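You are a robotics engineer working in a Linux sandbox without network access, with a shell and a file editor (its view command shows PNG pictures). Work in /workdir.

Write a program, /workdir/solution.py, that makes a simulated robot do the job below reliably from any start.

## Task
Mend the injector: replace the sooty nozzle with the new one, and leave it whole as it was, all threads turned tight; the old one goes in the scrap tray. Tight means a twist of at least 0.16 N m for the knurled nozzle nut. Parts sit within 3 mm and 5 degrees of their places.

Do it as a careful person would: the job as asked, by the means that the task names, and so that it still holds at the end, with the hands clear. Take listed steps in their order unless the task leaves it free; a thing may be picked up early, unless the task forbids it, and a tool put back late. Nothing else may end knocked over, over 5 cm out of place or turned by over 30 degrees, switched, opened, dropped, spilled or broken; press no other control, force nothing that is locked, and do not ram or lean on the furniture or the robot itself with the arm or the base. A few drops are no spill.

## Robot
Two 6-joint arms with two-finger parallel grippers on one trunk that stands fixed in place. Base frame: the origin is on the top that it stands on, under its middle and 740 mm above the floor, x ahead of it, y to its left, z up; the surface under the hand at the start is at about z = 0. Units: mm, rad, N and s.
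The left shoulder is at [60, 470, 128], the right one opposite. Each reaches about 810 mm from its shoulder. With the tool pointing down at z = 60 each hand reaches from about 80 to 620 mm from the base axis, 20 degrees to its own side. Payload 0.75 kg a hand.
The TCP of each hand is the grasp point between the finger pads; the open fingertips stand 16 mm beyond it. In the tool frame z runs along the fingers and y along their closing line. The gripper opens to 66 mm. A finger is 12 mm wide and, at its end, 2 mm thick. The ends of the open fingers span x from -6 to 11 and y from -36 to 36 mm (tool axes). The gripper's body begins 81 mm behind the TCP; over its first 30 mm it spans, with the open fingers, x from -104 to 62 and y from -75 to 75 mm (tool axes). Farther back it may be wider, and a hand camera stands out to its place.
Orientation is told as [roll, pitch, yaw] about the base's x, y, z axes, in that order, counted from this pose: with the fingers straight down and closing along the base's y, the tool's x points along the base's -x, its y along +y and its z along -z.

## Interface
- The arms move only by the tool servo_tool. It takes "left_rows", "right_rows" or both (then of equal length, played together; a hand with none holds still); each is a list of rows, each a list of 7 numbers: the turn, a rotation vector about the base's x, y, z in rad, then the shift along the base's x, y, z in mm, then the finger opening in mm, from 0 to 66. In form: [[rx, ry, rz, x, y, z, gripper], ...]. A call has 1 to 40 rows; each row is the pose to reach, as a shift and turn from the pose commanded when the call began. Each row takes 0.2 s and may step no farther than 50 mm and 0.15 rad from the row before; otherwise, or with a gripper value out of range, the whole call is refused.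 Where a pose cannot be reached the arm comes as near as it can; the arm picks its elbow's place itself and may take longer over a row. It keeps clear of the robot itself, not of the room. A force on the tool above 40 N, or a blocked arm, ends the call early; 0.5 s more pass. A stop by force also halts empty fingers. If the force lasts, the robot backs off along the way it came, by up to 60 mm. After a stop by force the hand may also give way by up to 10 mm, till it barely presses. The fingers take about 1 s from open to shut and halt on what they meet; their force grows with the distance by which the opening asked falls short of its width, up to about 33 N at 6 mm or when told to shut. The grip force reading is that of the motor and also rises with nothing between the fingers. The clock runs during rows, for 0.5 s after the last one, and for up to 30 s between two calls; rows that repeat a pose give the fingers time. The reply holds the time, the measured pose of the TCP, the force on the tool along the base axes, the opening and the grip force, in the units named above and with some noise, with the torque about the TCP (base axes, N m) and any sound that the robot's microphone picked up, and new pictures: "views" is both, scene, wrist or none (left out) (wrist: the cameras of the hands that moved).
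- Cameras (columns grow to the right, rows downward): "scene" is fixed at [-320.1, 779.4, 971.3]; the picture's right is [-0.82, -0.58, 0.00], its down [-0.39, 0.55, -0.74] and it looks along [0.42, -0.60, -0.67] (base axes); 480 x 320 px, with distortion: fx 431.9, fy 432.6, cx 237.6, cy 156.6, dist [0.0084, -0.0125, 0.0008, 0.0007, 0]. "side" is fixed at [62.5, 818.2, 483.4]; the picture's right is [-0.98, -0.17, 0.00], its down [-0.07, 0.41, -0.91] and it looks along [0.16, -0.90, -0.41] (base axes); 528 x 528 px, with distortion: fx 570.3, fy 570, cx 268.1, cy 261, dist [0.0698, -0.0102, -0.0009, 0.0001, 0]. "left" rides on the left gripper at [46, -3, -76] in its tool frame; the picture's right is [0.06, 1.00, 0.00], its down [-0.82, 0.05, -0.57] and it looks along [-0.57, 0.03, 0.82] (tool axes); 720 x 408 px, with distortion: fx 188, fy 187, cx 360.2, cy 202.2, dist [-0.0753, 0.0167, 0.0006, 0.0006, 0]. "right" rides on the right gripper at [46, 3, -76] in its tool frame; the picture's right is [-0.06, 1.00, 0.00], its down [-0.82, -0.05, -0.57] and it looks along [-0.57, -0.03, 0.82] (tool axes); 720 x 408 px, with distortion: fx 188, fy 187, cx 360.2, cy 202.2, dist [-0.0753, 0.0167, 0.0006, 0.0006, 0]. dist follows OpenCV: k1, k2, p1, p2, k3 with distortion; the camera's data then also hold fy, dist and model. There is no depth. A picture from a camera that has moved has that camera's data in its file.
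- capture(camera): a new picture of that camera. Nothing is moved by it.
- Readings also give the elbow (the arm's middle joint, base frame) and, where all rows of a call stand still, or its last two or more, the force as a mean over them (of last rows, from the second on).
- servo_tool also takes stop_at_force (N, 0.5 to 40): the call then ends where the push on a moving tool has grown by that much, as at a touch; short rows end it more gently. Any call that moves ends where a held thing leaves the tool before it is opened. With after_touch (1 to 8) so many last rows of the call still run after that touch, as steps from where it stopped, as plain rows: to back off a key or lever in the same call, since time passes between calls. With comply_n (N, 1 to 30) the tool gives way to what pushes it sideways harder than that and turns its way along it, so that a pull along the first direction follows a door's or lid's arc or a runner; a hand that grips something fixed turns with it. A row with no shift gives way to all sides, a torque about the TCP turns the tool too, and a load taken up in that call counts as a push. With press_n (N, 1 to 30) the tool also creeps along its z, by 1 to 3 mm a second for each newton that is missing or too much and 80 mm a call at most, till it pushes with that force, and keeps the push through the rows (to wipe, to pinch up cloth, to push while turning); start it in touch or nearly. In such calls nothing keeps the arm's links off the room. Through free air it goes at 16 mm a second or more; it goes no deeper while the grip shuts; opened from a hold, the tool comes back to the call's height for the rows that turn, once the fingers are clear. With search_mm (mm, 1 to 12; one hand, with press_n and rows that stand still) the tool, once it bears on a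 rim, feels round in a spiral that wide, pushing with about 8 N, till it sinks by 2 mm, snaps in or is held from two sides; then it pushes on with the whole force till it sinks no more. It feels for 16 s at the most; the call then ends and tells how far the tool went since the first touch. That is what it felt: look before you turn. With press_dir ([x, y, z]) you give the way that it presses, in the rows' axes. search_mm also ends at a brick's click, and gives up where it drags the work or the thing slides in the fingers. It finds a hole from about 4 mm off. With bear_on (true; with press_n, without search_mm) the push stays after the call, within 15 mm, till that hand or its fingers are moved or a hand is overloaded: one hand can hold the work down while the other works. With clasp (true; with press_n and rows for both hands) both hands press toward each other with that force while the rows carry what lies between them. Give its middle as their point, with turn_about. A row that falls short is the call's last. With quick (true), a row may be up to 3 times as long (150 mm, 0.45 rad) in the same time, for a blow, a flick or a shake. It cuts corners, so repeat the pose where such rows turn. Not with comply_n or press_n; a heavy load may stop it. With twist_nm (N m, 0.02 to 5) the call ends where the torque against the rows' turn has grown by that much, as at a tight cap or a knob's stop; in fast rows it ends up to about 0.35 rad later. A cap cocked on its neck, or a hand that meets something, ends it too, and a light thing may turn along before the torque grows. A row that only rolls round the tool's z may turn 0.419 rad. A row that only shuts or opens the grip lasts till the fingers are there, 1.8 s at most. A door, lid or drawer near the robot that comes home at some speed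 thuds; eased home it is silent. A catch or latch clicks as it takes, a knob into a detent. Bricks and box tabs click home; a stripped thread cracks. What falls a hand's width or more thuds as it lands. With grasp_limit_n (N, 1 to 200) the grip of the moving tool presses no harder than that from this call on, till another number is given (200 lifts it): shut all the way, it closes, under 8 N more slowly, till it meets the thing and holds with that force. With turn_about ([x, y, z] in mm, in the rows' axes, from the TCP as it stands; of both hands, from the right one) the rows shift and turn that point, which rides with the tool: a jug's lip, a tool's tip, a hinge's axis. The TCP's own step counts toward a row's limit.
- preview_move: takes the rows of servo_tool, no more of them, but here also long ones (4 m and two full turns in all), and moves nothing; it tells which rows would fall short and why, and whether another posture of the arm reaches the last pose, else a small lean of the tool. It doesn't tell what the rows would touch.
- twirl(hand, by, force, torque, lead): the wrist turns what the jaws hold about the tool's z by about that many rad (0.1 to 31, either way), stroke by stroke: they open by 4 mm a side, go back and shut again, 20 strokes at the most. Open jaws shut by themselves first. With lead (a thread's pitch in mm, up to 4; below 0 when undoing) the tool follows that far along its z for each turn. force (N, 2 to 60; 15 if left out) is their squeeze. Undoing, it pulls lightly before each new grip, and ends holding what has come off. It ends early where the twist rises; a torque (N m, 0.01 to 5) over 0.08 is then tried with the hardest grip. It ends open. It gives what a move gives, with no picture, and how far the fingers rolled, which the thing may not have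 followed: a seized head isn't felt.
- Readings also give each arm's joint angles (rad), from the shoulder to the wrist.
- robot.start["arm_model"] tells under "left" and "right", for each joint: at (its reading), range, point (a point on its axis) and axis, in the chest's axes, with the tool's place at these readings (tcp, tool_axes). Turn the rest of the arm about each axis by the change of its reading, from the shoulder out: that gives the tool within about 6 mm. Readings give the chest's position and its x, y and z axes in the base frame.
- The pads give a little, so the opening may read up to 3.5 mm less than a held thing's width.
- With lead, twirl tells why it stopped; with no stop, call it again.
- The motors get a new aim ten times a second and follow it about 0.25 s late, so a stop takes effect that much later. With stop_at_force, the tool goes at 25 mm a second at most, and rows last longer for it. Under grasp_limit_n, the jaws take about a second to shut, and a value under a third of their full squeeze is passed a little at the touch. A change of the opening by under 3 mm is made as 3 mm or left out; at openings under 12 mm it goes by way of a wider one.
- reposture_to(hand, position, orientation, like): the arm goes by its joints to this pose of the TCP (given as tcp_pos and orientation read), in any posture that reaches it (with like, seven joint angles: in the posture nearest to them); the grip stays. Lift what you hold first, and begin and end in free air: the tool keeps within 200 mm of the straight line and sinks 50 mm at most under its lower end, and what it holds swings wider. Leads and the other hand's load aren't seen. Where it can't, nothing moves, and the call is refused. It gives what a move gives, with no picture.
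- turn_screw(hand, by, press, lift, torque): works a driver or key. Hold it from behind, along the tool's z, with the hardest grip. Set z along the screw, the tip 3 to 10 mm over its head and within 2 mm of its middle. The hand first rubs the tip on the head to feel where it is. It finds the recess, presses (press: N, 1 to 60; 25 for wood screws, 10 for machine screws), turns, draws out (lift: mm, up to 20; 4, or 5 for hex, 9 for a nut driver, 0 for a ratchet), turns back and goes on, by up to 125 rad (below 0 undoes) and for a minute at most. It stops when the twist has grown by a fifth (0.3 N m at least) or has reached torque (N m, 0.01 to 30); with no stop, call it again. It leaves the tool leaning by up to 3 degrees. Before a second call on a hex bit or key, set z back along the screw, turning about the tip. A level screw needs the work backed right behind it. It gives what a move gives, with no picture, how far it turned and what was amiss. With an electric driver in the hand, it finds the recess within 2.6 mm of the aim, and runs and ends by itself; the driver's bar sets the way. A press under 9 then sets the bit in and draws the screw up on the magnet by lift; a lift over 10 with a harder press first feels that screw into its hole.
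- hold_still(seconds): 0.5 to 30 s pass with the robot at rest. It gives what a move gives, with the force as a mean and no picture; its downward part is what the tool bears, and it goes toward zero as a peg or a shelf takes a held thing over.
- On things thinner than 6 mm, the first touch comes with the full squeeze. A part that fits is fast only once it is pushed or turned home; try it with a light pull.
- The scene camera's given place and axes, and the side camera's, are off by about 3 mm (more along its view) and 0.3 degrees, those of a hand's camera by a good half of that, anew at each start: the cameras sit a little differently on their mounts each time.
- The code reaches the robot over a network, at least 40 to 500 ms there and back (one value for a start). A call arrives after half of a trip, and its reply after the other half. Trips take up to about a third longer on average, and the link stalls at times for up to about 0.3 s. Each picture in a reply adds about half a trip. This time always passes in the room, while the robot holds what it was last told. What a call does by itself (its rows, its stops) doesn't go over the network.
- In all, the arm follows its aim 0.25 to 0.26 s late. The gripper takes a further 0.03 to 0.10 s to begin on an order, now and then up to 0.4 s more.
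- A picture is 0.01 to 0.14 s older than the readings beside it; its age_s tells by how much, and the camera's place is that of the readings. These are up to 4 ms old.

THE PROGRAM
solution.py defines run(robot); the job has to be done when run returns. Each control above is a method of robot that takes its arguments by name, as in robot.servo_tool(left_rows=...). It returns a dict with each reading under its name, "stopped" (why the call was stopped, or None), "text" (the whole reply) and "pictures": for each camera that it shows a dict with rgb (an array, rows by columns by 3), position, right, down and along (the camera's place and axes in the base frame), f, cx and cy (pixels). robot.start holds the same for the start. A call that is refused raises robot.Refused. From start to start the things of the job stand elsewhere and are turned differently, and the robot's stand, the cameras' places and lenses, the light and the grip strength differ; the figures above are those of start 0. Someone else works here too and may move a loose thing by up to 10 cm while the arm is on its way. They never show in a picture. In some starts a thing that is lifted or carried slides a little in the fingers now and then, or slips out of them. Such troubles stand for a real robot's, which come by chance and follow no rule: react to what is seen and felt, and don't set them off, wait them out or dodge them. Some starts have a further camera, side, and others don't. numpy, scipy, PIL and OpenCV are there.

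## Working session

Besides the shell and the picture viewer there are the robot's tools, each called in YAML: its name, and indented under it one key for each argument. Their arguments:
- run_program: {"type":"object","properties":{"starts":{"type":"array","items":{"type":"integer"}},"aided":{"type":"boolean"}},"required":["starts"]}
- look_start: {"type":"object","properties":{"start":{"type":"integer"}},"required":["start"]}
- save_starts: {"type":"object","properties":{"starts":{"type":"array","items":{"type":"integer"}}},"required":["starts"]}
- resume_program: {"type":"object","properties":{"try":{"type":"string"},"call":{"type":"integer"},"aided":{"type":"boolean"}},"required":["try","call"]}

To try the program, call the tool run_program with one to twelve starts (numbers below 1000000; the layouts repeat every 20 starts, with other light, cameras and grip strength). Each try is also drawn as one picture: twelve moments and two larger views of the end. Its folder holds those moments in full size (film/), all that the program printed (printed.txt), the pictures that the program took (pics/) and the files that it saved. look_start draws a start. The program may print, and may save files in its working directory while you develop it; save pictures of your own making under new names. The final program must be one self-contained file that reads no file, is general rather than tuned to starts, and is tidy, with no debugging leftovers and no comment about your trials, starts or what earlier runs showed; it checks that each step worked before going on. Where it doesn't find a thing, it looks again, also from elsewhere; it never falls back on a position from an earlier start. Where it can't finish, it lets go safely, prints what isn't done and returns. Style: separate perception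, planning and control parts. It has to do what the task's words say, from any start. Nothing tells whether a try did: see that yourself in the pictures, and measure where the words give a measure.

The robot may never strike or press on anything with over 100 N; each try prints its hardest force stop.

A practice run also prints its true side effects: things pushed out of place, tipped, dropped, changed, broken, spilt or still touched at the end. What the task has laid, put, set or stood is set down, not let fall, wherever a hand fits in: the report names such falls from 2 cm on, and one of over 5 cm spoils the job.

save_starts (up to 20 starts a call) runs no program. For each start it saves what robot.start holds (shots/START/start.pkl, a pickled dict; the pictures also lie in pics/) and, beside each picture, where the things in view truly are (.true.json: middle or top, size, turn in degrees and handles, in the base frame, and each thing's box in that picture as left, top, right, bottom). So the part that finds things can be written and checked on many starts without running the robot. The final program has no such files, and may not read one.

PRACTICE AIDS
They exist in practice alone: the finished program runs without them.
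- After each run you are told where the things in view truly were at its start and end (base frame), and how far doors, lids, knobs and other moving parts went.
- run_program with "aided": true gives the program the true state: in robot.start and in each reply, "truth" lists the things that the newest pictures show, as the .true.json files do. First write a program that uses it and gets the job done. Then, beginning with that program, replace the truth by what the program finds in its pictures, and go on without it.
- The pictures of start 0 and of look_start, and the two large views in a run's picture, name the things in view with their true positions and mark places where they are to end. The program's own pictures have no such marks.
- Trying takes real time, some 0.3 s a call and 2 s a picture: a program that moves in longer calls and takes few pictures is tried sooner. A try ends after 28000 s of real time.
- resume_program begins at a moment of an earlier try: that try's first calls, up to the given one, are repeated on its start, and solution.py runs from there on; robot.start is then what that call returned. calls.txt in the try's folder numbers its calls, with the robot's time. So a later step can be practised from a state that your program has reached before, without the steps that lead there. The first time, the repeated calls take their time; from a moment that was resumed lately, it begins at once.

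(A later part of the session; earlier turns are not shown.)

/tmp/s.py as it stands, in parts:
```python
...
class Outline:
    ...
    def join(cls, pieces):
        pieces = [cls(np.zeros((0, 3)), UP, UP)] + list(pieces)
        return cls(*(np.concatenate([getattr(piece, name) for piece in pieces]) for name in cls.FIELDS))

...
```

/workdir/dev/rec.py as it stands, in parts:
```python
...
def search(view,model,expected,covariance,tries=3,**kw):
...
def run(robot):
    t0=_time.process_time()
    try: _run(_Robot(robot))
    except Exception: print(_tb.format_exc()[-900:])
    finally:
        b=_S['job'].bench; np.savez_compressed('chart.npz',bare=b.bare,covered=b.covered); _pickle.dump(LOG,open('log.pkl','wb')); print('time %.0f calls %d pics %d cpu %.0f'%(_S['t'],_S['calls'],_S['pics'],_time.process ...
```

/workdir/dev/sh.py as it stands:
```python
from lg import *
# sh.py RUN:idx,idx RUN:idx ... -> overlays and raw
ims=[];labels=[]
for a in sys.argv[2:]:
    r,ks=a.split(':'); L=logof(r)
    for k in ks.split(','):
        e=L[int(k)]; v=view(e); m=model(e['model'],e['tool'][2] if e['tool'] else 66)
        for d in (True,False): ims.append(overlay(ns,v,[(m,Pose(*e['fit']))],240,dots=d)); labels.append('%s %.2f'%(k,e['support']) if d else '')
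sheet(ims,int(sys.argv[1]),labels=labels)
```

View /workdir/v/a.png

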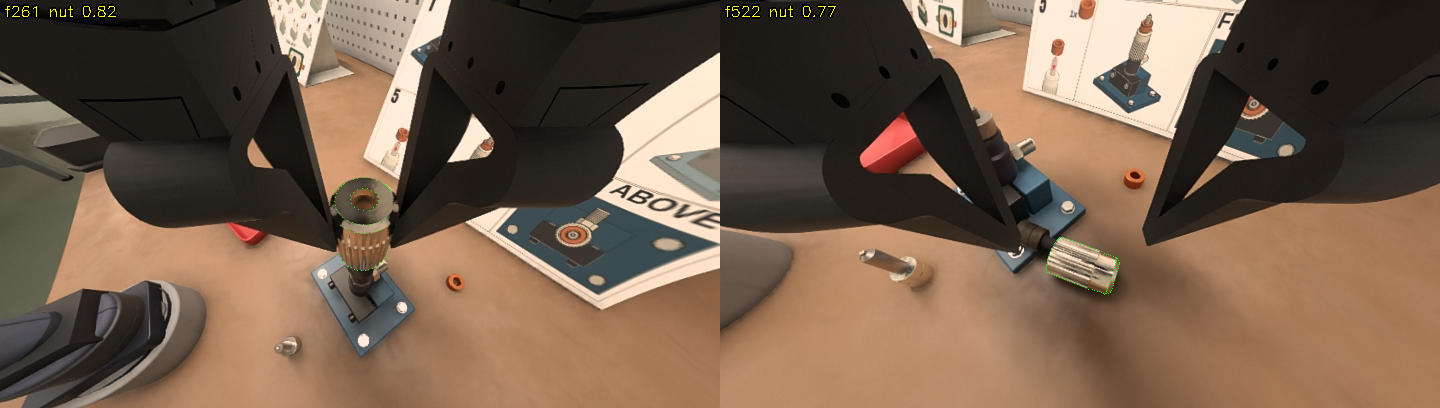

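```bash
cd /workdir && for r in 64 66 67; do echo == $r; grep 'DROP\|!!\|AIM\|TEXT\|STOP\|spacer sup\|> carry\|< find ' runs/028_start$r/trace.txt | sed 's/  */ /g; s/Mishap//; s/array//g; s/ d \[.*foot/ foot/' | cut -c1-135 | head -42; done
```

```text
== 64
 44 c16 < find 3 calls None (([ 139.3, -189.1, -0.8]), ([ 0., -0., 1.]), [138.0, -193.0, 27.0])
 44 c16 > carry sleeve cost 2 right open 45 lean -0 goal [ 228. -172.8 0. ] [0. 0. 1.]
 168 c94 > carry nut cost 4 right open 53 lean -0 goal [ 119.7 -110.3 0. ] [0. 0. 1.]
 206 c121 TEXT heard: thud
 206 c121 DROP nut [140.8 -93. 181. ]
 208 c122 !! travel ('the nut is not in the fingers')
 243 c136 < find 13 calls None (([131.3, -69.4, 14.9]), ([1., 0., 0.]), [150.0, -72.0, 15.0])
 250 c139 > carry sooty nozzle cost 22 left open 33 lean 10 goal [139.1 135.4 4. ] [0. 0. 1.]
 289 c166 DROP sooty nozzle [201.5 -11.1 121.1]
 291 c167 !! travel ('the sooty nozzle is not in the fingers')
 319 c180 < find 12 calls None (([215.4, 161.9, 8.9]), ([ 0.9, -0.4, 0. ]), [234.0, 149.0, 10.0])
 330 c184 #914 spot spacer sup 0.77 n 62 foot [228.1 -47.6 84. ] err [0.1 0.2 2.5] tilt 0.0/0
 330 c184 > carry sooty nozzle cost 54 left open 33 lean 0 goal [114.2 145.7 13.5] [ 0.9 -0.4 0. ]
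 390 c217 #936 spot spacer sup 0.81 n 62 foot [228.2 -47.5 83.8] err [0.2 0.3 2.3] tilt 0.0/0
 390 c217 > carry new nozzle cost 0 right open 33 lean -0 goal [228. -47.8 94. ] [0. 0. 1.]
 407 c229 TEXT heard: thud
 407 c229 DROP new nozzle [ 174.2 -125.8 110.2]
 409 c230 !! travel ('the new nozzle is not in the fingers')
 440 c243 < find 12 calls None (([ 164.7, -172.5, 8.1]), ([ 0.9, -0.5, -0. ]), [187.0, -188.0, 10.0])
 444 c245 #1210 spot spacer sup 0.83 n 62 foot [228.2 -47.6 83.5] err [0.2 0.3 2. ] tilt 0.0/0
 444 c245 > carry new nozzle cost 153 right open 21 lean -39 goal [ 165.5 -156.1 0. ] [0. 0. 1.]
 492 c277 > carry new nozzle cost 0 right open 33 lean -0 goal [228. -47.8 94. ] [0. 0. 1.]
 541 c315 > carry nut cost 151 right open 53 lean 0 goal [136.7 -93.4 14.5] [-0.7 -0.7 0. ]
 601 c348 > carry nut cost 74 right open 53 lean -40 goal [ 165.5 -156.1 0. ] [0. 0. 1.]
 656 c383 > carry nut cost 4 right open 53 lean -0 goal [228. -47.8 79. ] [0. 0. 1.]
 751 c462 !! slide ('the nut is not in the fingers')
 754 c464 AIM LOST scale 2.4
 795 c481 < find 16 calls None (([163.5, 179.4, 18.4]), ([-0.4, -0.9, 0.4]), [224.0, -51.0, 140.0])
 807 c485 !! check_injector ('the new nozzle is not in its place')
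 838 c499 < find 12 calls None (([109.9, 69.5, 9.7]), ([-0.8, 0.6, -0. ]), [224.0, -51.0, 121.0])
 843 c500 TEXT heard: thud
 843 c501 #1896 spot spacer sup 0.61 n 62 foot [226.8 -50.5 82.9] err [-42.2 94.4 80.4] tilt 0.0/56
 843 c501 > carry new nozzle cost 775 left open 66 ENDWISE lean -10 goal [100.6 -91.2 9.5] [ 0.7 -0.7 0. ]
 882 c511 !! pick ('something is in the way of the fingers at the new nozzle')
 895 c516 #1905 spot spacer sup 0.65 n 62 foot [226.7 -50.8 82.6] err [-43.3 95. 80.1] tilt 0.0/56
 895 c516 > carry new nozzle cost 759 right open 33 lean -30 goal [ 191.6 -163.1 9.5] [-1. 0.3 0. ]
 924 c519 !! pick ('the new nozzle is not in its place')
 957 c533 < find 14 calls None (([ 237.3, -155.5, 9.4]), ([ 1. , -0.3, -0. ]), [235.0, -162.0, 14.0])
 963 c537 #2182 spot spacer sup 0.57 n 62 foot [226.6 -50.6 82.3] err [-43.4 95.3 79.8] tilt 0.1/56
 963 c537 > carry new nozzle cost 99 right open 33 lean 10 goal [138.8 -91.2 9.5] [-0.7 -0.7 0. ]
 979 c540 !! pick ('the new nozzle is not in its place')
 1014 c553 < find 13 calls None (([ 212.5, -146. , 8.9]), ([ 0.9, -0.5, 0. ]), [235.0, -162.0, 14.0])
== 66
 44 c15 < find 2 calls None (([ 344.1, -105.3, -0.1]), ([0., 0., 1.]), [342.0, -105.0, 27.0])
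 44 c15 > carry sleeve cost 6 right open 45 lean -0 goal [348.1 -33.1 0. ] [0. 0. 1.]
 75 c36 TEXT heard: thud
 75 c36 DROP sleeve [326.1 -25.8 166.2]
 77 c37 !! travel ('the sleeve is not in the fingers')
 144 c65 < find 27 calls None (([ 480. , -198.7, 8.3]), ([-0.9, -0.5, 0. ]), [474.0, -200.0, 10.0])
 254 c127 > carry nut cost 4 right open 53 lean -0 goal [348.1 -33.1 0. ] [0. 0. 1.]
 299 c157 TEXT heard: thud
 299 c157 DROP nut [266.1 -6.9 168.1]
 301 c158 !! travel ('the nut is not in the fingers')
 337 c172 < find 13 calls None (([343. , 175.3, 13.2]), ([ 0.9, -0.4, -0. ]), [362.0, 168.0, 15.0])
 350 c177 !! check_injector ('the sooty nozzle is not in its place')
 379 c192 < find 13 calls None (([110. , 30.5, 9.1]), ([0.8, 0.7, 0. ]), [128.0, 48.0, 10.0])
 386 c195 #965 spot spacer sup 0.58 n 62 foot [226.3 -3.2 83.3] err [63. -7.5 81.8] tilt 0.1/139
 386 c195 > carry sooty nozzle cost 55 left open 33 lean 0 goal [ 85.8 212.3 13.5] [ 0.9 -0.4 0. ]
 426 c219 DROP sooty nozzle [ 93.9 143.2 73.5]
 428 c220 !! travel ('the sooty nozzle is not in the fingers')
 453 c233 < find 12 calls None (([104.8, 114.2, 8.5]), ([-1., -0., -0.]), [75.0, 113.0, 10.0])
 466 c237 #1176 spot spacer sup 0.61 n 62 foot [226.3 -3.1 82.7] err [62.9 -7.4 81.2] tilt 0.0/139
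 466 c237 > carry sooty nozzle cost 109 left open 21 lean 10 goal [ 85.8 212.3 13.5] [ 0.9 -0.4 0. ]
 533 c272 #1198 spot spacer sup 0.62 n 62 foot [226. -3. 82.1] err [62.7 -7.3 80.6] tilt 0.0/139
 533 c272 > carry new nozzle cost 0 right open 33 lean -0 goal [227.3 -0.7 94. ] [0. 0. 1.]
 562 c291 TEXT heard: thud
 562 c291 DROP new nozzle [249.8 -15.1 120. ]
 564 c292 !! travel ('the new nozzle is not in the fingers')
 600 c306 < find 13 calls None (([458.5, 104.4, 8.4]), ([-0.7, 0.8, 0. ]), [439.0, 126.0, 10.0])
 613 c310 #1427 spot spacer sup 0.63 n 62 foot [226.3 -3.2 82.3] err [63. -7.5 80.8] tilt 0.0/139
 613 c310 > carry new nozzle cost 172 left open 33 lean -10 goal [341.1 57.7 9.5] [ 0.3 -1. 0. ]
 689 c353 > carry new nozzle cost 87 right open 33 lean 40 goal [ 333.4 -106.8 0. ] [0. 0. 1.]
 743 c381 > carry new nozzle cost 0 right open 33 lean -0 goal [227.3 -0.7 94. ] [0. 0. 1.]
 795 c417 > carry nut cost 125 left open 53 lean 0 goal [354.3 8.5 14.5] [-0.3 1. 0. ]
 858 c449 > carry nut cost 90 left open 53 lean -40 goal [333.4 105.4 0. ] [0. 0. 1.]
 916 c477 > carry nut cost 12 left open 53 lean -0 goal [227.3 -0.7 79. ] [0. 0. 1.]
 1145 c631 > carry sleeve cost 710 right open 45 lean 30 goal [346.5 -27.3 10.5] [ 0.3 -1. 0. ]
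 1225 c667 > carry sleeve cost 76 right open 45 lean -40 goal [348.1 -33.1 0. ] [0. 0. 1.]
 1288 c704 > carry sleeve cost 3 right open 45 lean -0 goal [227.3 -0.7 121. ] [0. 0. 1.]
== 67
 46 c16 < find 3 calls None (([168.7, -57.3, -0.2]), ([ 0., -0., 1.]), [171.0, -62.0, 27.0])
 46 c16 > carry sleeve cost 5 right open 45 lean -0 goal [398.5 -93.6 0. ] [0. 0. 1.]
 182 c92 > carry nut cost 0 right open 53 lean -0 goal [ 273.5 -218.6 0. ] [0. 0. 1.]
 217 c114 TEXT heard: thud
 217 c114 DROP nut [ 280.3 -173.4 192.4]
 219 c115 !! travel ('the nut is not in the fingers')
 254 c129 < find 13 calls None (([ 262.8, -147.7, 17.3]), ([ 0.3, -1. , 0. ]), [268.0, -177.0, 19.0])
 260 c132 > carry sooty nozzle cost 27 right open 33 lean 20 goal [272.2 117.2 4. ] [0. 0. 1.]
 290 c154 DROP sooty nozzle [280.8 91.7 69.8]
 292 c155 !! travel ('the sooty nozzle is not in the fingers')
 321 c168 < find 12 calls None (([290.3, 34.3, 8.7]), ([-0.2, -1. , -0. ]), [288.0, 2.0, 10.0])
 325 c170 #848 spot spacer sup 0.87 n 62 foot [273.4 -93.8 83.6] err [-0. -0.2 2.1] tilt 0.0/0
 325 c170 > carry sooty nozzle cost 47 left open 33 lean 0 goal [297.1 106.9 13.5] [-0.9 0.4 0. ]
 400 c213 #878 spot spacer sup 0.87 n 62 foot [273.5 -93.7 83.3] err [ 0. -0.1 1.8] tilt 0.0/0
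 400 c213 > carry new nozzle cost 0 right open 33 lean -0 goal [273.5 -93.6 94. ] [0. 0. 1.]
 426 c229 DROP new nozzle [275.4 -92.6 126.9]
 428 c230 !! travel ('the new nozzle is not in the fingers')
 464 c246 < find 13 calls None (([296.5, 106.4, 17.3]), ([-0.9, 0.4, 0. ]), [253.0, -88.0, 69.0])
 476 c250 #1144 spot spacer sup 0.86 n 62 foot [273.5 -93.7 83.2] err [ 0.1 -0. 1.7] tilt 0.0/0
 476 c250 > carry new nozzle cost 673 left open 33 lean 40 goal [364.4 -41.1 0. ] [0. 0. 1.]
 550 c279 > carry new nozzle cost 0 right open 33 lean -0 goal [273.5 -93.6 94. ] [0. 0. 1.]
 608 c317 !! place ('the new nozzle is not in its place')
 646 c332 < find 13 calls None (([371. , 96.5, 7.8]), ([0.2, 1. , 0. ]), [253.0, -88.0, 69.0])
 657 c336 #1429 spot spacer sup 0.86 n 62 foot [273.5 -93.6 83. ] err [0. 0.1 1.5] tilt 0.0/0
 657 c336 > carry new nozzle cost 105 left open 33 lean -40 goal [364.4 -41.1 0. ] [0. 0. 1.]
 721 c373 > carry new nozzle cost 0 right open 33 lean -0 goal [273.5 -93.6 94. ] [0. 0. 1.]
 791 c421 !! place ('the new nozzle is not in its place')
 934 c464 < find 41 calls None (([289.4, 42.7, 33.3]), ([-0.9, 0.3, -0.4]), [253.0, -88.0, 69.0])
 939 c466 #2032 spot spacer sup 0.85 n 62 foot [273.4 -93.7 83.1] err [-0. -0.1 1.6] tilt 0.0/0
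 939 c466 > carry new nozzle cost 648 right open 33 lean 5 goal [ 386.5 -173.6 9.5] [-0.3 -1. 0. ]
 972 c469 !! pick ('the new nozzle is not in its place')
 1019 c485 < find 16 calls None (([331.9, 165.3, 12.9]), ([-1. , 0.2, -0. ]), [253.0, -88.0, 69.0])
 1032 c489 #2319 spot spacer sup 0.88 n 62 foot [273.4 -93.8 83.1] err [-0. -0.2 1.6] tilt 0.0/0
 1032 c489 > carry new nozzle cost 677 left open 33 lean -10 goal [187.5 -74.5 9.5] [-0.7 -0.7 0. ]
 1075 c494 !! pick ('the new nozzle is not in its place')
 1115 c507 < find 13 calls None (([460.5, 127.7, 10.1]), ([ 0., -1., -0.]), [253.0, -88.0, 69.0])
 1129 c511 #2578 spot spacer sup 0.87 n 62 foot [273.3 -93.7 83. ] err [-0.1 -0. 1.5] tilt 0.1/0
 1129 c511 > carry new nozzle cost 717 left open 66 ENDWISE lean 40 goal [187.5 -74.5 9.5] [-0.7 -0.7 0. ]
 1212 c550 !! place ('the new nozzle is not in its place')
 1263 c569 < find 19 calls None (([ 465.8, -114.5, 8.9]), ([-0., -1., 0.]), [253.0, -88.0, 69.0])
 1274 c573 #2894 spot spacer sup 0.87 n 62 foot [273.5 -93.7 83. ] err [ 0.1 -0. 1.5] tilt 0.0/0
 1274 c573 > carry new nozzle cost 753 right open 66 ENDWISE lean 40 goal [ 386.5 -173.6 9.5] [-0.3 -1. 0. ]
```

```bash
cd /workdir && grep 'spot new nozzle' runs/028_start66/trace.txt | tail -1 | sed 's/  */ /g'; grep 'identify nut\|spot nut' runs/028_start64/trace.txt | sed 's/  */ /g' | awk '{print $1,$3,$4,$7,$NF}' | tr '\n' ';'; cd dev; python3 - <<'E'
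import subprocess,re
def ids(r,pat): return [re.search(r'#(\d+)',l).group(1) for l in open(f'../runs/{r}/trace.txt') if pat in l]
a=ids('028_start64','identify nut'); b=ids('028_start64','spot nut'); c=ids('028_start66','spot new nozzle')
subprocess.run(['python3','sh.py','6','028_start66:965,'+c[-1],'028_start64:914,'+','.join([a[0],b[-6],b[-4],b[-2],a[-1]]),'028_start67:'+ids('028_start67','identify new')[1]])
E
```

```text
 795 c417 #1477 spot new nozzle sup 0.50 n 141 d [-1.2 -2.5 -1.2] [ 0. -0. -0.] foot [225.8 -3.7 92.8] err [-0.5 -1. 8.8] tilt 0.0/0
177 #302 spot 0.65 0.2/0;180 #304 spot 0.76 0.2/0;186 #306 spot 0.72 0.2/0;243 #629 identify 0.57 90.1/90;556 #1246 spot 0.57 90.0/90;559 #1248 spot 0.53 90.2/90;567 #1250 spot 0.49 90.0/90;601 #1260 spot 0.48 90.1/90;609 #1262 spot 0.53 90.0/90;612 #1264 spot 0.55 90.0/90;618 #1266 spot 0.52 90.0/90;656 #1276 spot 0.47 0.1/180;664 #1278 spot 0.53 0.2/180;666 #1280 spot 0.47 0.3/180;672 #1282 spot 0.50 0.7/180;790 #1579 identify 0.11 90.0/180;795 #1608 identify 0.46 67.9/180;
```

View /workdir/v/a.png

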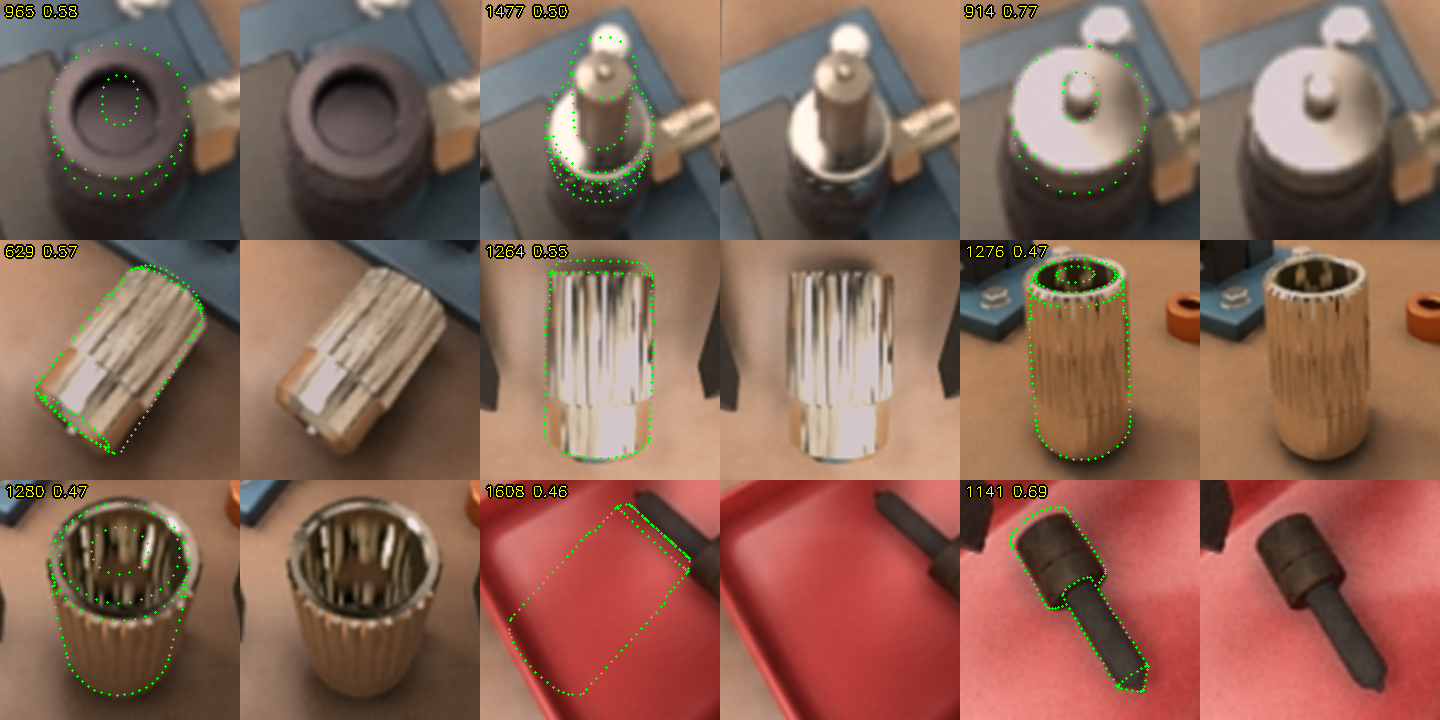

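```bash
cd /workdir; wc -l src/*.py; ls runs | tail -20
```

```text
  106 src/00_head.py
  215 src/10_shapes.py
  184 src/20_view.py
  184 src/30_things.py
  196 src/40_survey.py
   68 src/50_chain.py
  285 src/60_plan.py
  387 src/70_arm.py
  201 src/75_crew.py
  325 src/80_job.py
 2151 total
023_start61
023_start62
023_start63
024_start60
025_start60
026_start104
026_start107
026_start110
027_start120
027_start121
027_start122
027_start123
027_start125
027_start126
027_start128
027_start129
028_start64
028_start65
028_start66
028_start67
```

```bash
cd /workdir; cat src/00_head.py src/10_shapes.py src/20_view.py
```

```text
"""Replace the sooty nozzle of the injector with the new one.

The program has three parts. Perception fits outline models of the vise, the
parts and the fingers to the pictures. Planning picks hands, places and paths.
Control moves the soft arms and carries out and checks each step.
Units are mm, rad, N and s; poses are given in the base frame.
"""
import copy
import itertools
from collections import namedtuple
from functools import lru_cache, partial

import cv2
import numpy as np
from scipy.spatial.transform import Rotation


# --------------------------------------------------------------------------
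# Geometry
# --------------------------------------------------------------------------

UP = np.array([0.0, 0.0, 1.0])
TOOL_DOWN = np.diag([-1.0, 1.0, -1.0])
LEVER = np.array([200.0, 200.0, 200.0, 1.0, 1.0, 1.0])  # weighs a turn against a shift


def unit(v):
    return v / np.maximum(np.linalg.norm(v, axis=-1, keepdims=True), 1e-12)


def turn(rotvec):
    return Rotation.from_rotvec(np.array(rotvec, float)).as_matrix()


def rotvec(matrix):
    return Rotation.from_matrix(matrix).as_rotvec()


def turn_between(a, b):
    """The smallest turn that takes the direction a to the direction b."""
    axis = np.cross(a, b)
    if np.linalg.norm(axis) < 1e-9 and np.dot(a, b) < 0:
        return turn(np.pi * unit(np.cross(a, np.eye(3)[np.argmin(np.abs(a))])))
    return turn(unit(axis) * np.arctan2(np.linalg.norm(axis), np.dot(a, b)))


def angle_between(a, b):
    return float(np.arctan2(np.linalg.norm(np.cross(a, b)), np.dot(a, b)))


def wrap(angle):
    return (angle + np.pi) % (2 * np.pi) - np.pi


def skew(v):
    return np.array([[0, -v[2], v[1]], [v[2], 0, -v[0]], [-v[1], v[0], 0.0]])


def symmetric(matrix):
    return (matrix + matrix.T) / 2


def spread(tilt, shift, pivot=(0, 0, 0)):
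    """Covariance of a small motion (turn, shift) from its standard deviations, with the turns about the pivot."""
    root = np.diag(np.r_[np.ones(3) * tilt, np.ones(3) * shift])
    root[3:, :3] = skew(pivot) @ root[:3, :3]
    return root @ root.T


class Pose:
    """A rigid placement: axes R (as columns) and origin p."""

    def __init__(self, R=None, p=(0, 0, 0)):
        self.R = np.eye(3) if R is None else np.array(R, float)
        self.p = np.array(p, float)

    def __matmul__(self, other):
        return Pose(self.R @ other.R, self.apply(other.p))

    @property
    def axis(self):
        return self.R[:, 2]

    def apply(self, points):
        return np.asarray(points, float) @ self.R.T + self.p

    def local(self, points):
        return (np.asarray(points, float) - self.p) @ self.R

    def inverse(self):
        return Pose(self.R.T, -self.p @ self.R)

    def nudged(self, motion):
        """Turned about its origin by motion[:3] and shifted by motion[3:]."""
        return Pose(turn(motion[:3]) @ self.R, self.p + motion[3:])

    def shifted(self, shift):
        return Pose(self.R, self.p + shift)

    def motion_to(self, other):
        return np.r_[rotvec(other.R @ self.R.T), other.p - self.p]


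def stood(pose):
    """The pose set upright on the table."""
    return Pose(turn(UP * np.arctan2(pose.R[1, 0], pose.R[0, 0])), pose.p * [1, 1, 0])


# --------------------------------------------------------------------------
# Perception: shapes and their outlines
# --------------------------------------------------------------------------

# A cue mixes red, green and blue so that a shape is higher than what is behind it.
ANY = (0.0, 0.0, 0.0)
BLUE = (-1.0, 0.0, 1.0)
DARK = (-0.3, -0.5, -0.7)
BRIGHT = (0.9, 0.2, 0.0)
COPPER = (1.1, -1.2, -0.3)
RED = (0.5, -1.2, 0.0)
GLINT = (0.0, 0.3, 0.9)


class Outline:
    """Points on a contour, with tangent, outward normal, cue, weight and an outward offset in pixels."""

    FIELDS = ("points", "tangents", "normals", "offsets", "cues", "weights")

    def __init__(self, points, tangents, normals, offsets=0.0, cues=ANY, weights=1.0):
        count = len(points)
        self.points = np.reshape(points, (count, 3))
        self.tangents = np.broadcast_to(tangents, (count, 3))
        self.normals = np.broadcast_to(normals, (count, 3))
        self.offsets = np.broadcast_to(offsets, count)
        self.cues = np.broadcast_to(cues, (count, 3))
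        self.weights = np.broadcast_to(weights, count)

    def __len__(self):
        return len(self.points)

    def __getitem__(self, keep):
        return Outline(*(getattr(self, name)[keep] for name in self.FIELDS))

    @classmethod
    def join(cls, pieces):
        pieces = [cls(np.zeros((0, 3)), UP, UP)] + list(pieces)
        return cls(*(np.concatenate([getattr(piece, name) for piece in pieces]) for name in cls.FIELDS))

    def styled(self, cues, weights):
        return Outline(self.points, self.tangents, self.normals, self.offsets, cues, weights)

    def placed(self, pose):
        return Outline(pose.apply(self.points), self.tangents @ pose.R.T, self.normals @ pose.R.T,
                       self.offsets, self.cues, self.weights)


def midpoints(count):
    return (np.arange(count) + 0.5) / count


class Box:
    """An upright box with rounded edges."""

    def __init__(self, low, high, cue=ANY, weight=1.0, spacing=5.0, rounding=1.0):
        self.low, self.high = np.array(low, float), np.array(high, float)
        self.cue, self.weight, self.spacing, self.rounding = cue, weight, spacing, rounding

    def outline(self, eye):
        low, high = self.low + self.rounding, self.high - self.rounding
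        pieces = []
        for a, b, c in ((0, 1, 2), (1, 2, 0), (2, 0, 1)):
            along = low[a] + (high[a] - low[a]) * (0.03 + 0.94 * midpoints(int((high[a] - low[a]) / self.spacing) + 1))
            for sign_b, sign_c in ((-1, -1), (-1, 1), (1, -1), (1, 1)):
                corner = np.where([sign_b > 0, sign_c > 0], high[[b, c]], low[[b, c]])
                sight = corner - eye[[b, c]]
                normal = unit(np.array([-sight[1], sight[0]]))
                if normal[0] * sign_b * normal[1] * sign_c > 0:
                    normal *= np.sign(normal[0] * sign_b)
                    points, normals = np.zeros((len(along), 3)), np.zeros(3)
                    points[:, a], points[:, [b, c]] = along, corner + self.rounding * normal
                    normals[[b, c]] = normal
                    pieces.append(Outline(points, np.eye(3)[a], normals))
        return Outline.join(pieces)

    def hides(self, eye, points, margin):
        """Whether the box, grown sideways by the margin, lies between the eye and each point."""
        grow = np.array([margin, margin, min(margin, 0)])
        rays = points - eye + 1e-9
        ends = np.stack([(self.low - grow - eye) / rays, (self.high + grow - eye) / rays])
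        enter, leave = ends.min(0).max(1), ends.max(0).min(1)
        return (enter < leave) & (enter < 1) & (leave > 0)


class Lathe:
    """A solid of revolution round z; its profile of (height, radius) runs from foot to top.

    Creases are the indices of profile corners whose rims show inside the silhouette.
    """

    def __init__(self, profile, cue=ANY, weight=1.0, spacing=2.5, creases=(), centre=(0, 0)):
        self.profile = np.array(profile, float)
        self.cue, self.weight, self.spacing, self.creases = cue, weight, spacing, creases
        self.centre = np.r_[centre, 0.0]
        steps = np.diff(self.profile, axis=0)
        self.slopes = np.r_[-np.pi / 2, np.arctan2(-steps[:, 1], steps[:, 0]), np.pi / 2]

    def outline(self, eye):
        eye = eye - self.centre
        reach, bearing = max(np.hypot(*eye[:2]), 1e-6), np.arctan2(eye[1], eye[0])
        pieces = []
        for i, (height, radius) in enumerate(self.profile):
            pieces.append(self._rim(i, height, radius, reach, bearing, eye[2]))
            if i + 1 < len(self.profile):
                pieces += self._flanks(i, reach, bearing, eye[2])
        outline = Outline.join(pieces)
        outline.points += self.centre
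        return outline

    def _rim(self, i, height, radius, reach, bearing, eye_height):
        offsets = (midpoints(max(8, int(2 * np.pi * radius / self.spacing))) - 0.5) * 2 * np.pi
        below, above = (np.cos(slope) * (reach * np.cos(offsets) - radius) + np.sin(slope) * (eye_height - height) > 0
                       for slope in self.slopes[i:i + 2])
        shown = (below != above) & (self.slopes[i] < self.slopes[i + 1])
        if i in self.creases:
            shown |= below & above
        angles = bearing + offsets[shown]
        radial = np.c_[np.cos(angles), np.sin(angles), 0 * angles]
        slope = self.slopes[i:i + 2].mean()
        return Outline(radial * radius + UP * height, np.cross(UP, radial), radial * np.cos(slope) + UP * np.sin(slope))

    def _flanks(self, i, reach, bearing, eye_height):
        (z0, r0), (z1, r1), slope = self.profile[i], self.profile[i + 1], self.slopes[i + 1]
        cosine = (r0 + np.tan(slope) * (z0 - eye_height)) / reach
        if z1 - z0 < 1.5 or abs(cosine) > 0.98:
            return []
        pieces = []
        for angle in bearing + np.arccos(cosine) * np.array([-1, 1]):
            radial = np.array([np.cos(angle), np.sin(angle), 0])
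            foot, top = radial * r0 + UP * z0, radial * r1 + UP * z1
            seen = np.linalg.norm(np.cross(top - foot, unit(
                np.array([reach * np.cos(bearing), reach * np.sin(bearing), eye_height]) - foot)))
            along = midpoints(int(seen / self.spacing) + 1)[:, None]
            pieces.append(Outline(foot + along * (top - foot), unit(top - foot),
                                  radial * np.cos(slope) + UP * np.sin(slope)))
        return pieces

    def hides(self, eye, points, margin):
        """Whether the solid, grown sideways by the margin, lies between the eye and each point."""
        heights, radii = self.profile.T
        start, rays = eye - self.centre, points - eye + 1e-9
        flat = (rays[:, :2] ** 2).sum(1)
        nearest = -(rays[:, :2] @ start[:2]) / flat
        half = np.sqrt(np.maximum(nearest ** 2 - (start[:2] @ start[:2] - (radii.max() + margin) ** 2) / flat, 0))
        caps = (heights[[0, -1], None] + np.array([[0.2], [-0.2]]) - start[2]) / rays[:, 2]
        enter = np.maximum(np.maximum(nearest - half, caps.min(0)), 0)
        leave = np.minimum(np.minimum(nearest + half, caps.max(0)), 1)
        hidden = enter < leave
        along = enter[hidden, None] + (leave - enter)[hidden, None] * midpoints(24)
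        probes = start + along[..., None] * rays[hidden, None]
        inside = np.hypot(probes[..., 0], probes[..., 1]) < np.interp(probes[..., 2], heights, radii) + margin
        hidden[hidden] = inside.any(1)
        return hidden


class Ring:
    """A thin bright line round z, where a chamfer or a groove catches the light when seen from above."""

    def __init__(self, height, radius, weight=1.0, spacing=1.5):
        self.height, self.radius = height, radius
        self.cue, self.weight, self.spacing = GLINT, weight, spacing

    def outline(self, eye):
        if angle_between(eye - UP * self.height, UP) > 1.0:
            return Outline.join([])
        angles = np.arctan2(eye[1], eye[0]) + (midpoints(int(2.6 * self.radius / self.spacing)) - 0.5) * 2.6
        radial = np.c_[np.cos(angles), np.sin(angles), 0 * angles]
        points = radial * self.radius + UP * self.height
        return Outline.join(Outline(points, np.cross(UP, radial), side * (radial - UP), 1.1) for side in (-1, 1))

    def hides(self, eye, points, margin):
        return np.zeros(len(points), bool)


class Wire:
    """A chain of straight edges, each with a direction that points out of the body."""

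    def __init__(self, corners, normals, cue=ANY, weight=1.0, spacing=2.0):
        self.corners, self.normals = np.array(corners, float), np.array(normals, float)
        self.cue, self.weight, self.spacing = cue, weight, spacing

    def outline(self, eye):
        pieces = []
        for start, end, normal in zip(self.corners, self.corners[1:], self.normals):
            along = 0.1 + 0.8 * midpoints(int(np.linalg.norm(end - start) / self.spacing) + 3)[:, None]
            pieces.append(Outline(start + along * (end - start), unit(end - start), normal))
        return Outline.join(pieces)

    def hides(self, eye, points, margin):
        return np.zeros(len(points), bool)


class Model:
    """Shapes that move as one. Shapes without weight only hide the others."""

    def __init__(self, *shapes):
        self.shapes = shapes

    def __add__(self, other):
        return Model(*self.shapes, *other.shapes)

    def outline(self, eye):
        outline = Outline.join(shape.outline(eye).styled(shape.cue, shape.weight)
                               for shape in self.shapes if shape.weight > 0)
        short = outline.points + unit(eye - outline.points) * 0.8
        hidden = np.zeros(len(outline), bool)
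        for shape in self.shapes:
            margin = -0.3 if shape.weight > 0 else 0.5
            hidden |= shape.hides(eye, short, margin)
        return outline[~hidden]

    def hides(self, eye, points, margin):
        return np.any([shape.hides(eye, points, margin) for shape in self.shapes], axis=0)


# --------------------------------------------------------------------------
# Perception: pictures and the fitting of models
# --------------------------------------------------------------------------

TABLE_COLOUR = np.array([0.75, 0.56, 0.42], np.float32)
WORK_AREA = np.array([[x, y, 0.0] for x in range(40, 441, 10) for y in range(-340, 341, 10)])
EDGE_CONTRAST = 0.04


def sample(image, pixels, mode=cv2.INTER_LINEAR):
    """The image's values at an array of pixels of shape (rows, columns, 2)."""
    return cv2.remap(image, np.ascontiguousarray(pixels, np.float32), None, mode, borderMode=cv2.BORDER_REPLICATE)


class View:
    """A picture with its camera's pose, its colours balanced on the table."""

    def __init__(self, picture, pose=None):
        self.rgb = np.asarray(picture["rgb"])
        self.focal = np.array([picture["f"], picture.get("fy", picture["f"])], float)
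        self.centre = np.array([picture["cx"], picture["cy"]], float)
        self.dist = np.array(picture.get("dist", np.zeros(5)), float)
        self.pose = pose or self.given_pose(picture)
        self.free = np.ones(self.rgb.shape[:2], np.uint8)
        self.blockers = []
        self.image = self.rgb.astype(np.float32) * (TABLE_COLOUR / self._table_colour())
        self._slopes = {}

    @staticmethod
    def given_pose(picture):
        axes = np.array([picture["right"], picture["down"], picture["along"]], float).T
        return Pose(Rotation.from_matrix(axes).as_matrix(), picture["position"])

    def _table_colour(self):
        pixels = self.project(WORK_AREA[self.sees(WORK_AREA)]).round().astype(int)
        colours = self.rgb[pixels[:, 1], pixels[:, 0]].astype(np.float32) + 1
        red, green, blue = colours.T
        lit = red > 0.5 * np.percentile(np.r_[red, 0], 75)
        wooden = lit & (red > 1.12 * blue) & (red < 1.75 * green) & (green > blue)
        if wooden.sum() < 20:
            return TABLE_COLOUR * max(float(np.percentile(self.rgb, 75)), 20.0) * 1.5
        return np.median(colours[wooden], axis=0)

    def project(self, points):
        local = self.pose.local(points)
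        flat = np.clip(local[..., :2] / np.maximum(local[..., 2:], 1e-3), -4, 4)
        x, y = flat[..., 0], flat[..., 1]
        k1, k2, p1, p2, k3 = self.dist
        r2 = x * x + y * y
        gain = 1 + r2 * (k1 + r2 * (k2 + r2 * k3))
        bent = np.stack([x * gain + 2 * p1 * x * y + p2 * (r2 + 2 * x * x),
                         y * gain + p1 * (r2 + 2 * y * y) + 2 * p2 * x * y], -1)
        return bent * self.focal + self.centre

    def rays(self, pixels):
        matrix = np.array([[self.focal[0], 0, self.centre[0]], [0, self.focal[1], self.centre[1]], [0, 0, 1]])
        flat = cv2.undistortPoints(np.reshape(pixels, (-1, 1, 2)).astype(float), matrix, self.dist)[:, 0]
        return unit(np.c_[flat, np.ones(len(flat))] @ self.pose.R.T)

    def on_level(self, pixels, height):
        """Where the rays of these pixels meet the level plane at this height."""
        rays = self.rays(pixels)
        return self.pose.p + rays * ((height - self.pose.p[2]) / np.minimum(rays[:, 2], -1e-3))[:, None]

    def sees(self, points):
        """Whether each point lies in the picture and is hidden by nothing known."""
        local, pixels = self.pose.local(points), self.project(points).round().astype(int)
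        seen = np.hypot(local[:, 0], local[:, 1]) < 1.2 * local[:, 2] * np.hypot(*(self.centre / self.focal))
        seen &= (pixels >= 3).all(1) & (pixels < np.array(self.free.shape[::-1]) - 3).all(1)
        seen[seen] = self.free[pixels[seen, 1], pixels[seen, 0]] > 0
        for model, pose in self.blockers:
            seen &= ~model.hides(pose.local(self.pose.p), pose.local(points), 1.0)
        return seen

    def slopes(self, blur):
        """The blurred image's slopes along the columns and the rows."""
        if blur not in self._slopes:
            smooth = cv2.GaussianBlur(self.image, (0, 0), blur)
            gain = np.hypot(blur, 1) / 2
            self._slopes[blur] = [cv2.Sobel(smooth, -1, dx, 1 - dx, ksize=1, scale=gain) for dx in (1, 0)]
        return self._slopes[blur]


def respond(slopes, cues):
    """The edge strength of colour slopes (..., points, 3) for each point's cue."""
    return np.where(cues.any(-1), (slopes * cues).sum(-1), 0.7 * np.linalg.norm(slopes, axis=-1))


class Trace:
    """A model's visible outline in a view, and how it moves there with the model."""

    def __init__(self, view, model, pose):
        outline = model.outline(pose.local(view.pose.p)).placed(pose)
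        self.view, self.outline = view, outline[view.sees(outline.points)]
        points = self.outline.points
        self.pixels = view.project(points)
        by_shift = np.stack([view.project(points + 0.05 * e) - self.pixels for e in np.eye(3)], -1) / 0.05
        self.motion = np.concatenate([np.cross((points - pose.p)[:, None], by_shift), by_shift], -1)
        tangents = unit(np.einsum("nij,nj->ni", by_shift, self.outline.tangents))
        normals = np.c_[tangents[:, 1], -tangents[:, 0]]
        outward = np.einsum("ni,nij,nj->n", normals, by_shift, self.outline.normals)
        self.normals = normals * np.where(outward < 0, -1, 1)[:, None]
        self.pixels += self.normals * self.outline.offsets[:, None]
        self.across = np.einsum("ni,nij->nj", self.normals, self.motion)

    def scores(self, motions, blur):
        """How well the outline lies on edges after each of these small motions."""
        pixels = self.pixels + (motions @ self.motion.reshape(-1, 6).T).reshape(len(motions), -1, 2)
        normals = self.normals.astype(np.float32)
        slopes = sum(sample(slope, pixels) * -normals[:, [i]] for i, slope in enumerate(self.view.slopes(blur)))
        strength = np.maximum(respond(slopes, self.outline.cues.astype(np.float32)), 0)
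        return (strength / (strength + EDGE_CONTRAST)) @ self.outline.weights

    def edges(self, reach):
        """For each point, how far out the best edge within reach lies, and its strength."""
        steps = np.arange(-reach - 1, reach + 1.01, 0.5)
        line = self.pixels + steps[:, None, None] * self.normals
        sideways = self.normals[:, ::-1] * [1, -1]
        profile = sum(sample(self.view.image, line + k * sideways, cv2.INTER_CUBIC) for k in (-1, 0, 1)) / 3
        shade = np.clip(profile.mean((0, 2)) / TABLE_COLOUR.mean(), 0.25, 1)
        strength = respond(profile[:-2] - profile[2:], self.outline.cues) / np.sqrt(shade)
        before, here, after = strength[:-2], strength[1:-1], strength[2:]
        peaks = np.where((here >= before) & (here >= after), np.maximum(here, 0), 0)
        best = (peaks * np.exp(-0.5 * (steps[2:-2, None] / reach) ** 2)).argmax(0), np.arange(len(self.pixels))
        bend = np.minimum(before[best] - 2 * here[best] + after[best], -1e-9)
        return steps[2:-2][best[0]] + 0.25 * np.clip((before[best] - after[best]) / bend, -2, 2), peaks[best]


class Fit:
    """A model's fitted pose with its covariance, and the share of its outline that was found."""

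    def __init__(self, pose, covariance, support=0.0, count=0, merit=-np.inf):
        self.pose, self.covariance = pose, covariance
        self.support, self.count, self.merit = support, count, merit


def refine(view, model, expected, covariance, pose=None, reaches=(3, 2, 2)):
    """Draw the model's outline onto the nearest edges, held to the expected pose by the covariance."""
    pose, stiffness = pose or expected, np.zeros((7, 7))
    stiffness[:6, :6], stiffness[6, 6] = np.linalg.inv(covariance), 1 / 0.15 ** 2
    for reach in reaches:
        trace = Trace(view, model, pose)
        if len(trace.pixels) < 6:
            return Fit(expected, covariance)
        offsets, strength = trace.edges(reach)
        clear = np.clip(strength / EDGE_CONTRAST - 0.25, 0, 1)
        # The last unknown is a swelling of the whole outline, as blur and glare make it.
        effect = np.c_[trace.across, np.ones(len(offsets))]
        so_far, step = np.r_[expected.motion_to(pose), 0], np.zeros(7)
        for tolerance in np.geomspace(reach / 2, 0.5, 5):
            misses = offsets - effect @ step
            weights = trace.outline.weights * clear / (1 + (misses / tolerance) ** 2) ** 2 / 0.6 ** 2
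            information = effect.T @ (effect * weights[:, None]) + stiffness
            step = np.linalg.solve(information, effect.T @ (weights * offsets) - stiffness @ so_far)
        pose = pose.nudged(step[:6])
    found = trace.outline.weights @ (clear * np.exp(-0.5 * ((offsets - effect @ step) / 0.6) ** 2))
    strain = (so_far + step) @ stiffness @ (so_far + step)
    return Fit(pose, symmetric(np.linalg.inv(information)[:6, :6]), found / trace.outline.weights.sum(),
               len(offsets), found - 0.5 * strain)


def search(view, model, expected, covariance, tries=3):
    """Find the model anywhere within the covariance: anneal random guesses, then refine the best."""
    random = np.random.default_rng(0)
    trace = Trace(view, model, expected)
    if len(trace.pixels) < 6:
        return Fit(expected, covariance)
    root = np.linalg.cholesky(covariance)
    # Guesses are drawn along the directions in which the outline moves most and least.
    _, pixels_per_sigma, modes = np.linalg.svd(trace.motion.reshape(-1, 6) @ root, full_matrices=False)
    pixels_per_sigma /= np.sqrt(len(trace.pixels))
    to_motion = modes @ root.T
    fits = [refine(view, model, expected, covariance)]
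    for _ in range(tries):
        guesses = random.normal(size=(1200 if pixels_per_sigma[0] > 3 else 300, 6)) * 1.2
        for blur, jitter in ((2.0, 2.0), (2.0, 1.4), (1.2, 1.0), (1.2, 0.7), (0.7, 0.5), (0.7, 0.0)):
            merits = trace.scores(guesses @ to_motion, blur) - 0.3 * (guesses ** 2).sum(1)
            best = guesses[np.argsort(-merits)[:30]]
            guesses = np.repeat(best, 10, axis=0)
            guesses += random.normal(size=guesses.shape) * np.minimum(jitter / (pixels_per_sigma + 1e-9), 0.5)
        fits.append(refine(view, model, expected, covariance, expected.nudged(best[0] @ to_motion)))
    return max(fits, key=lambda fit: fit.merit)
```

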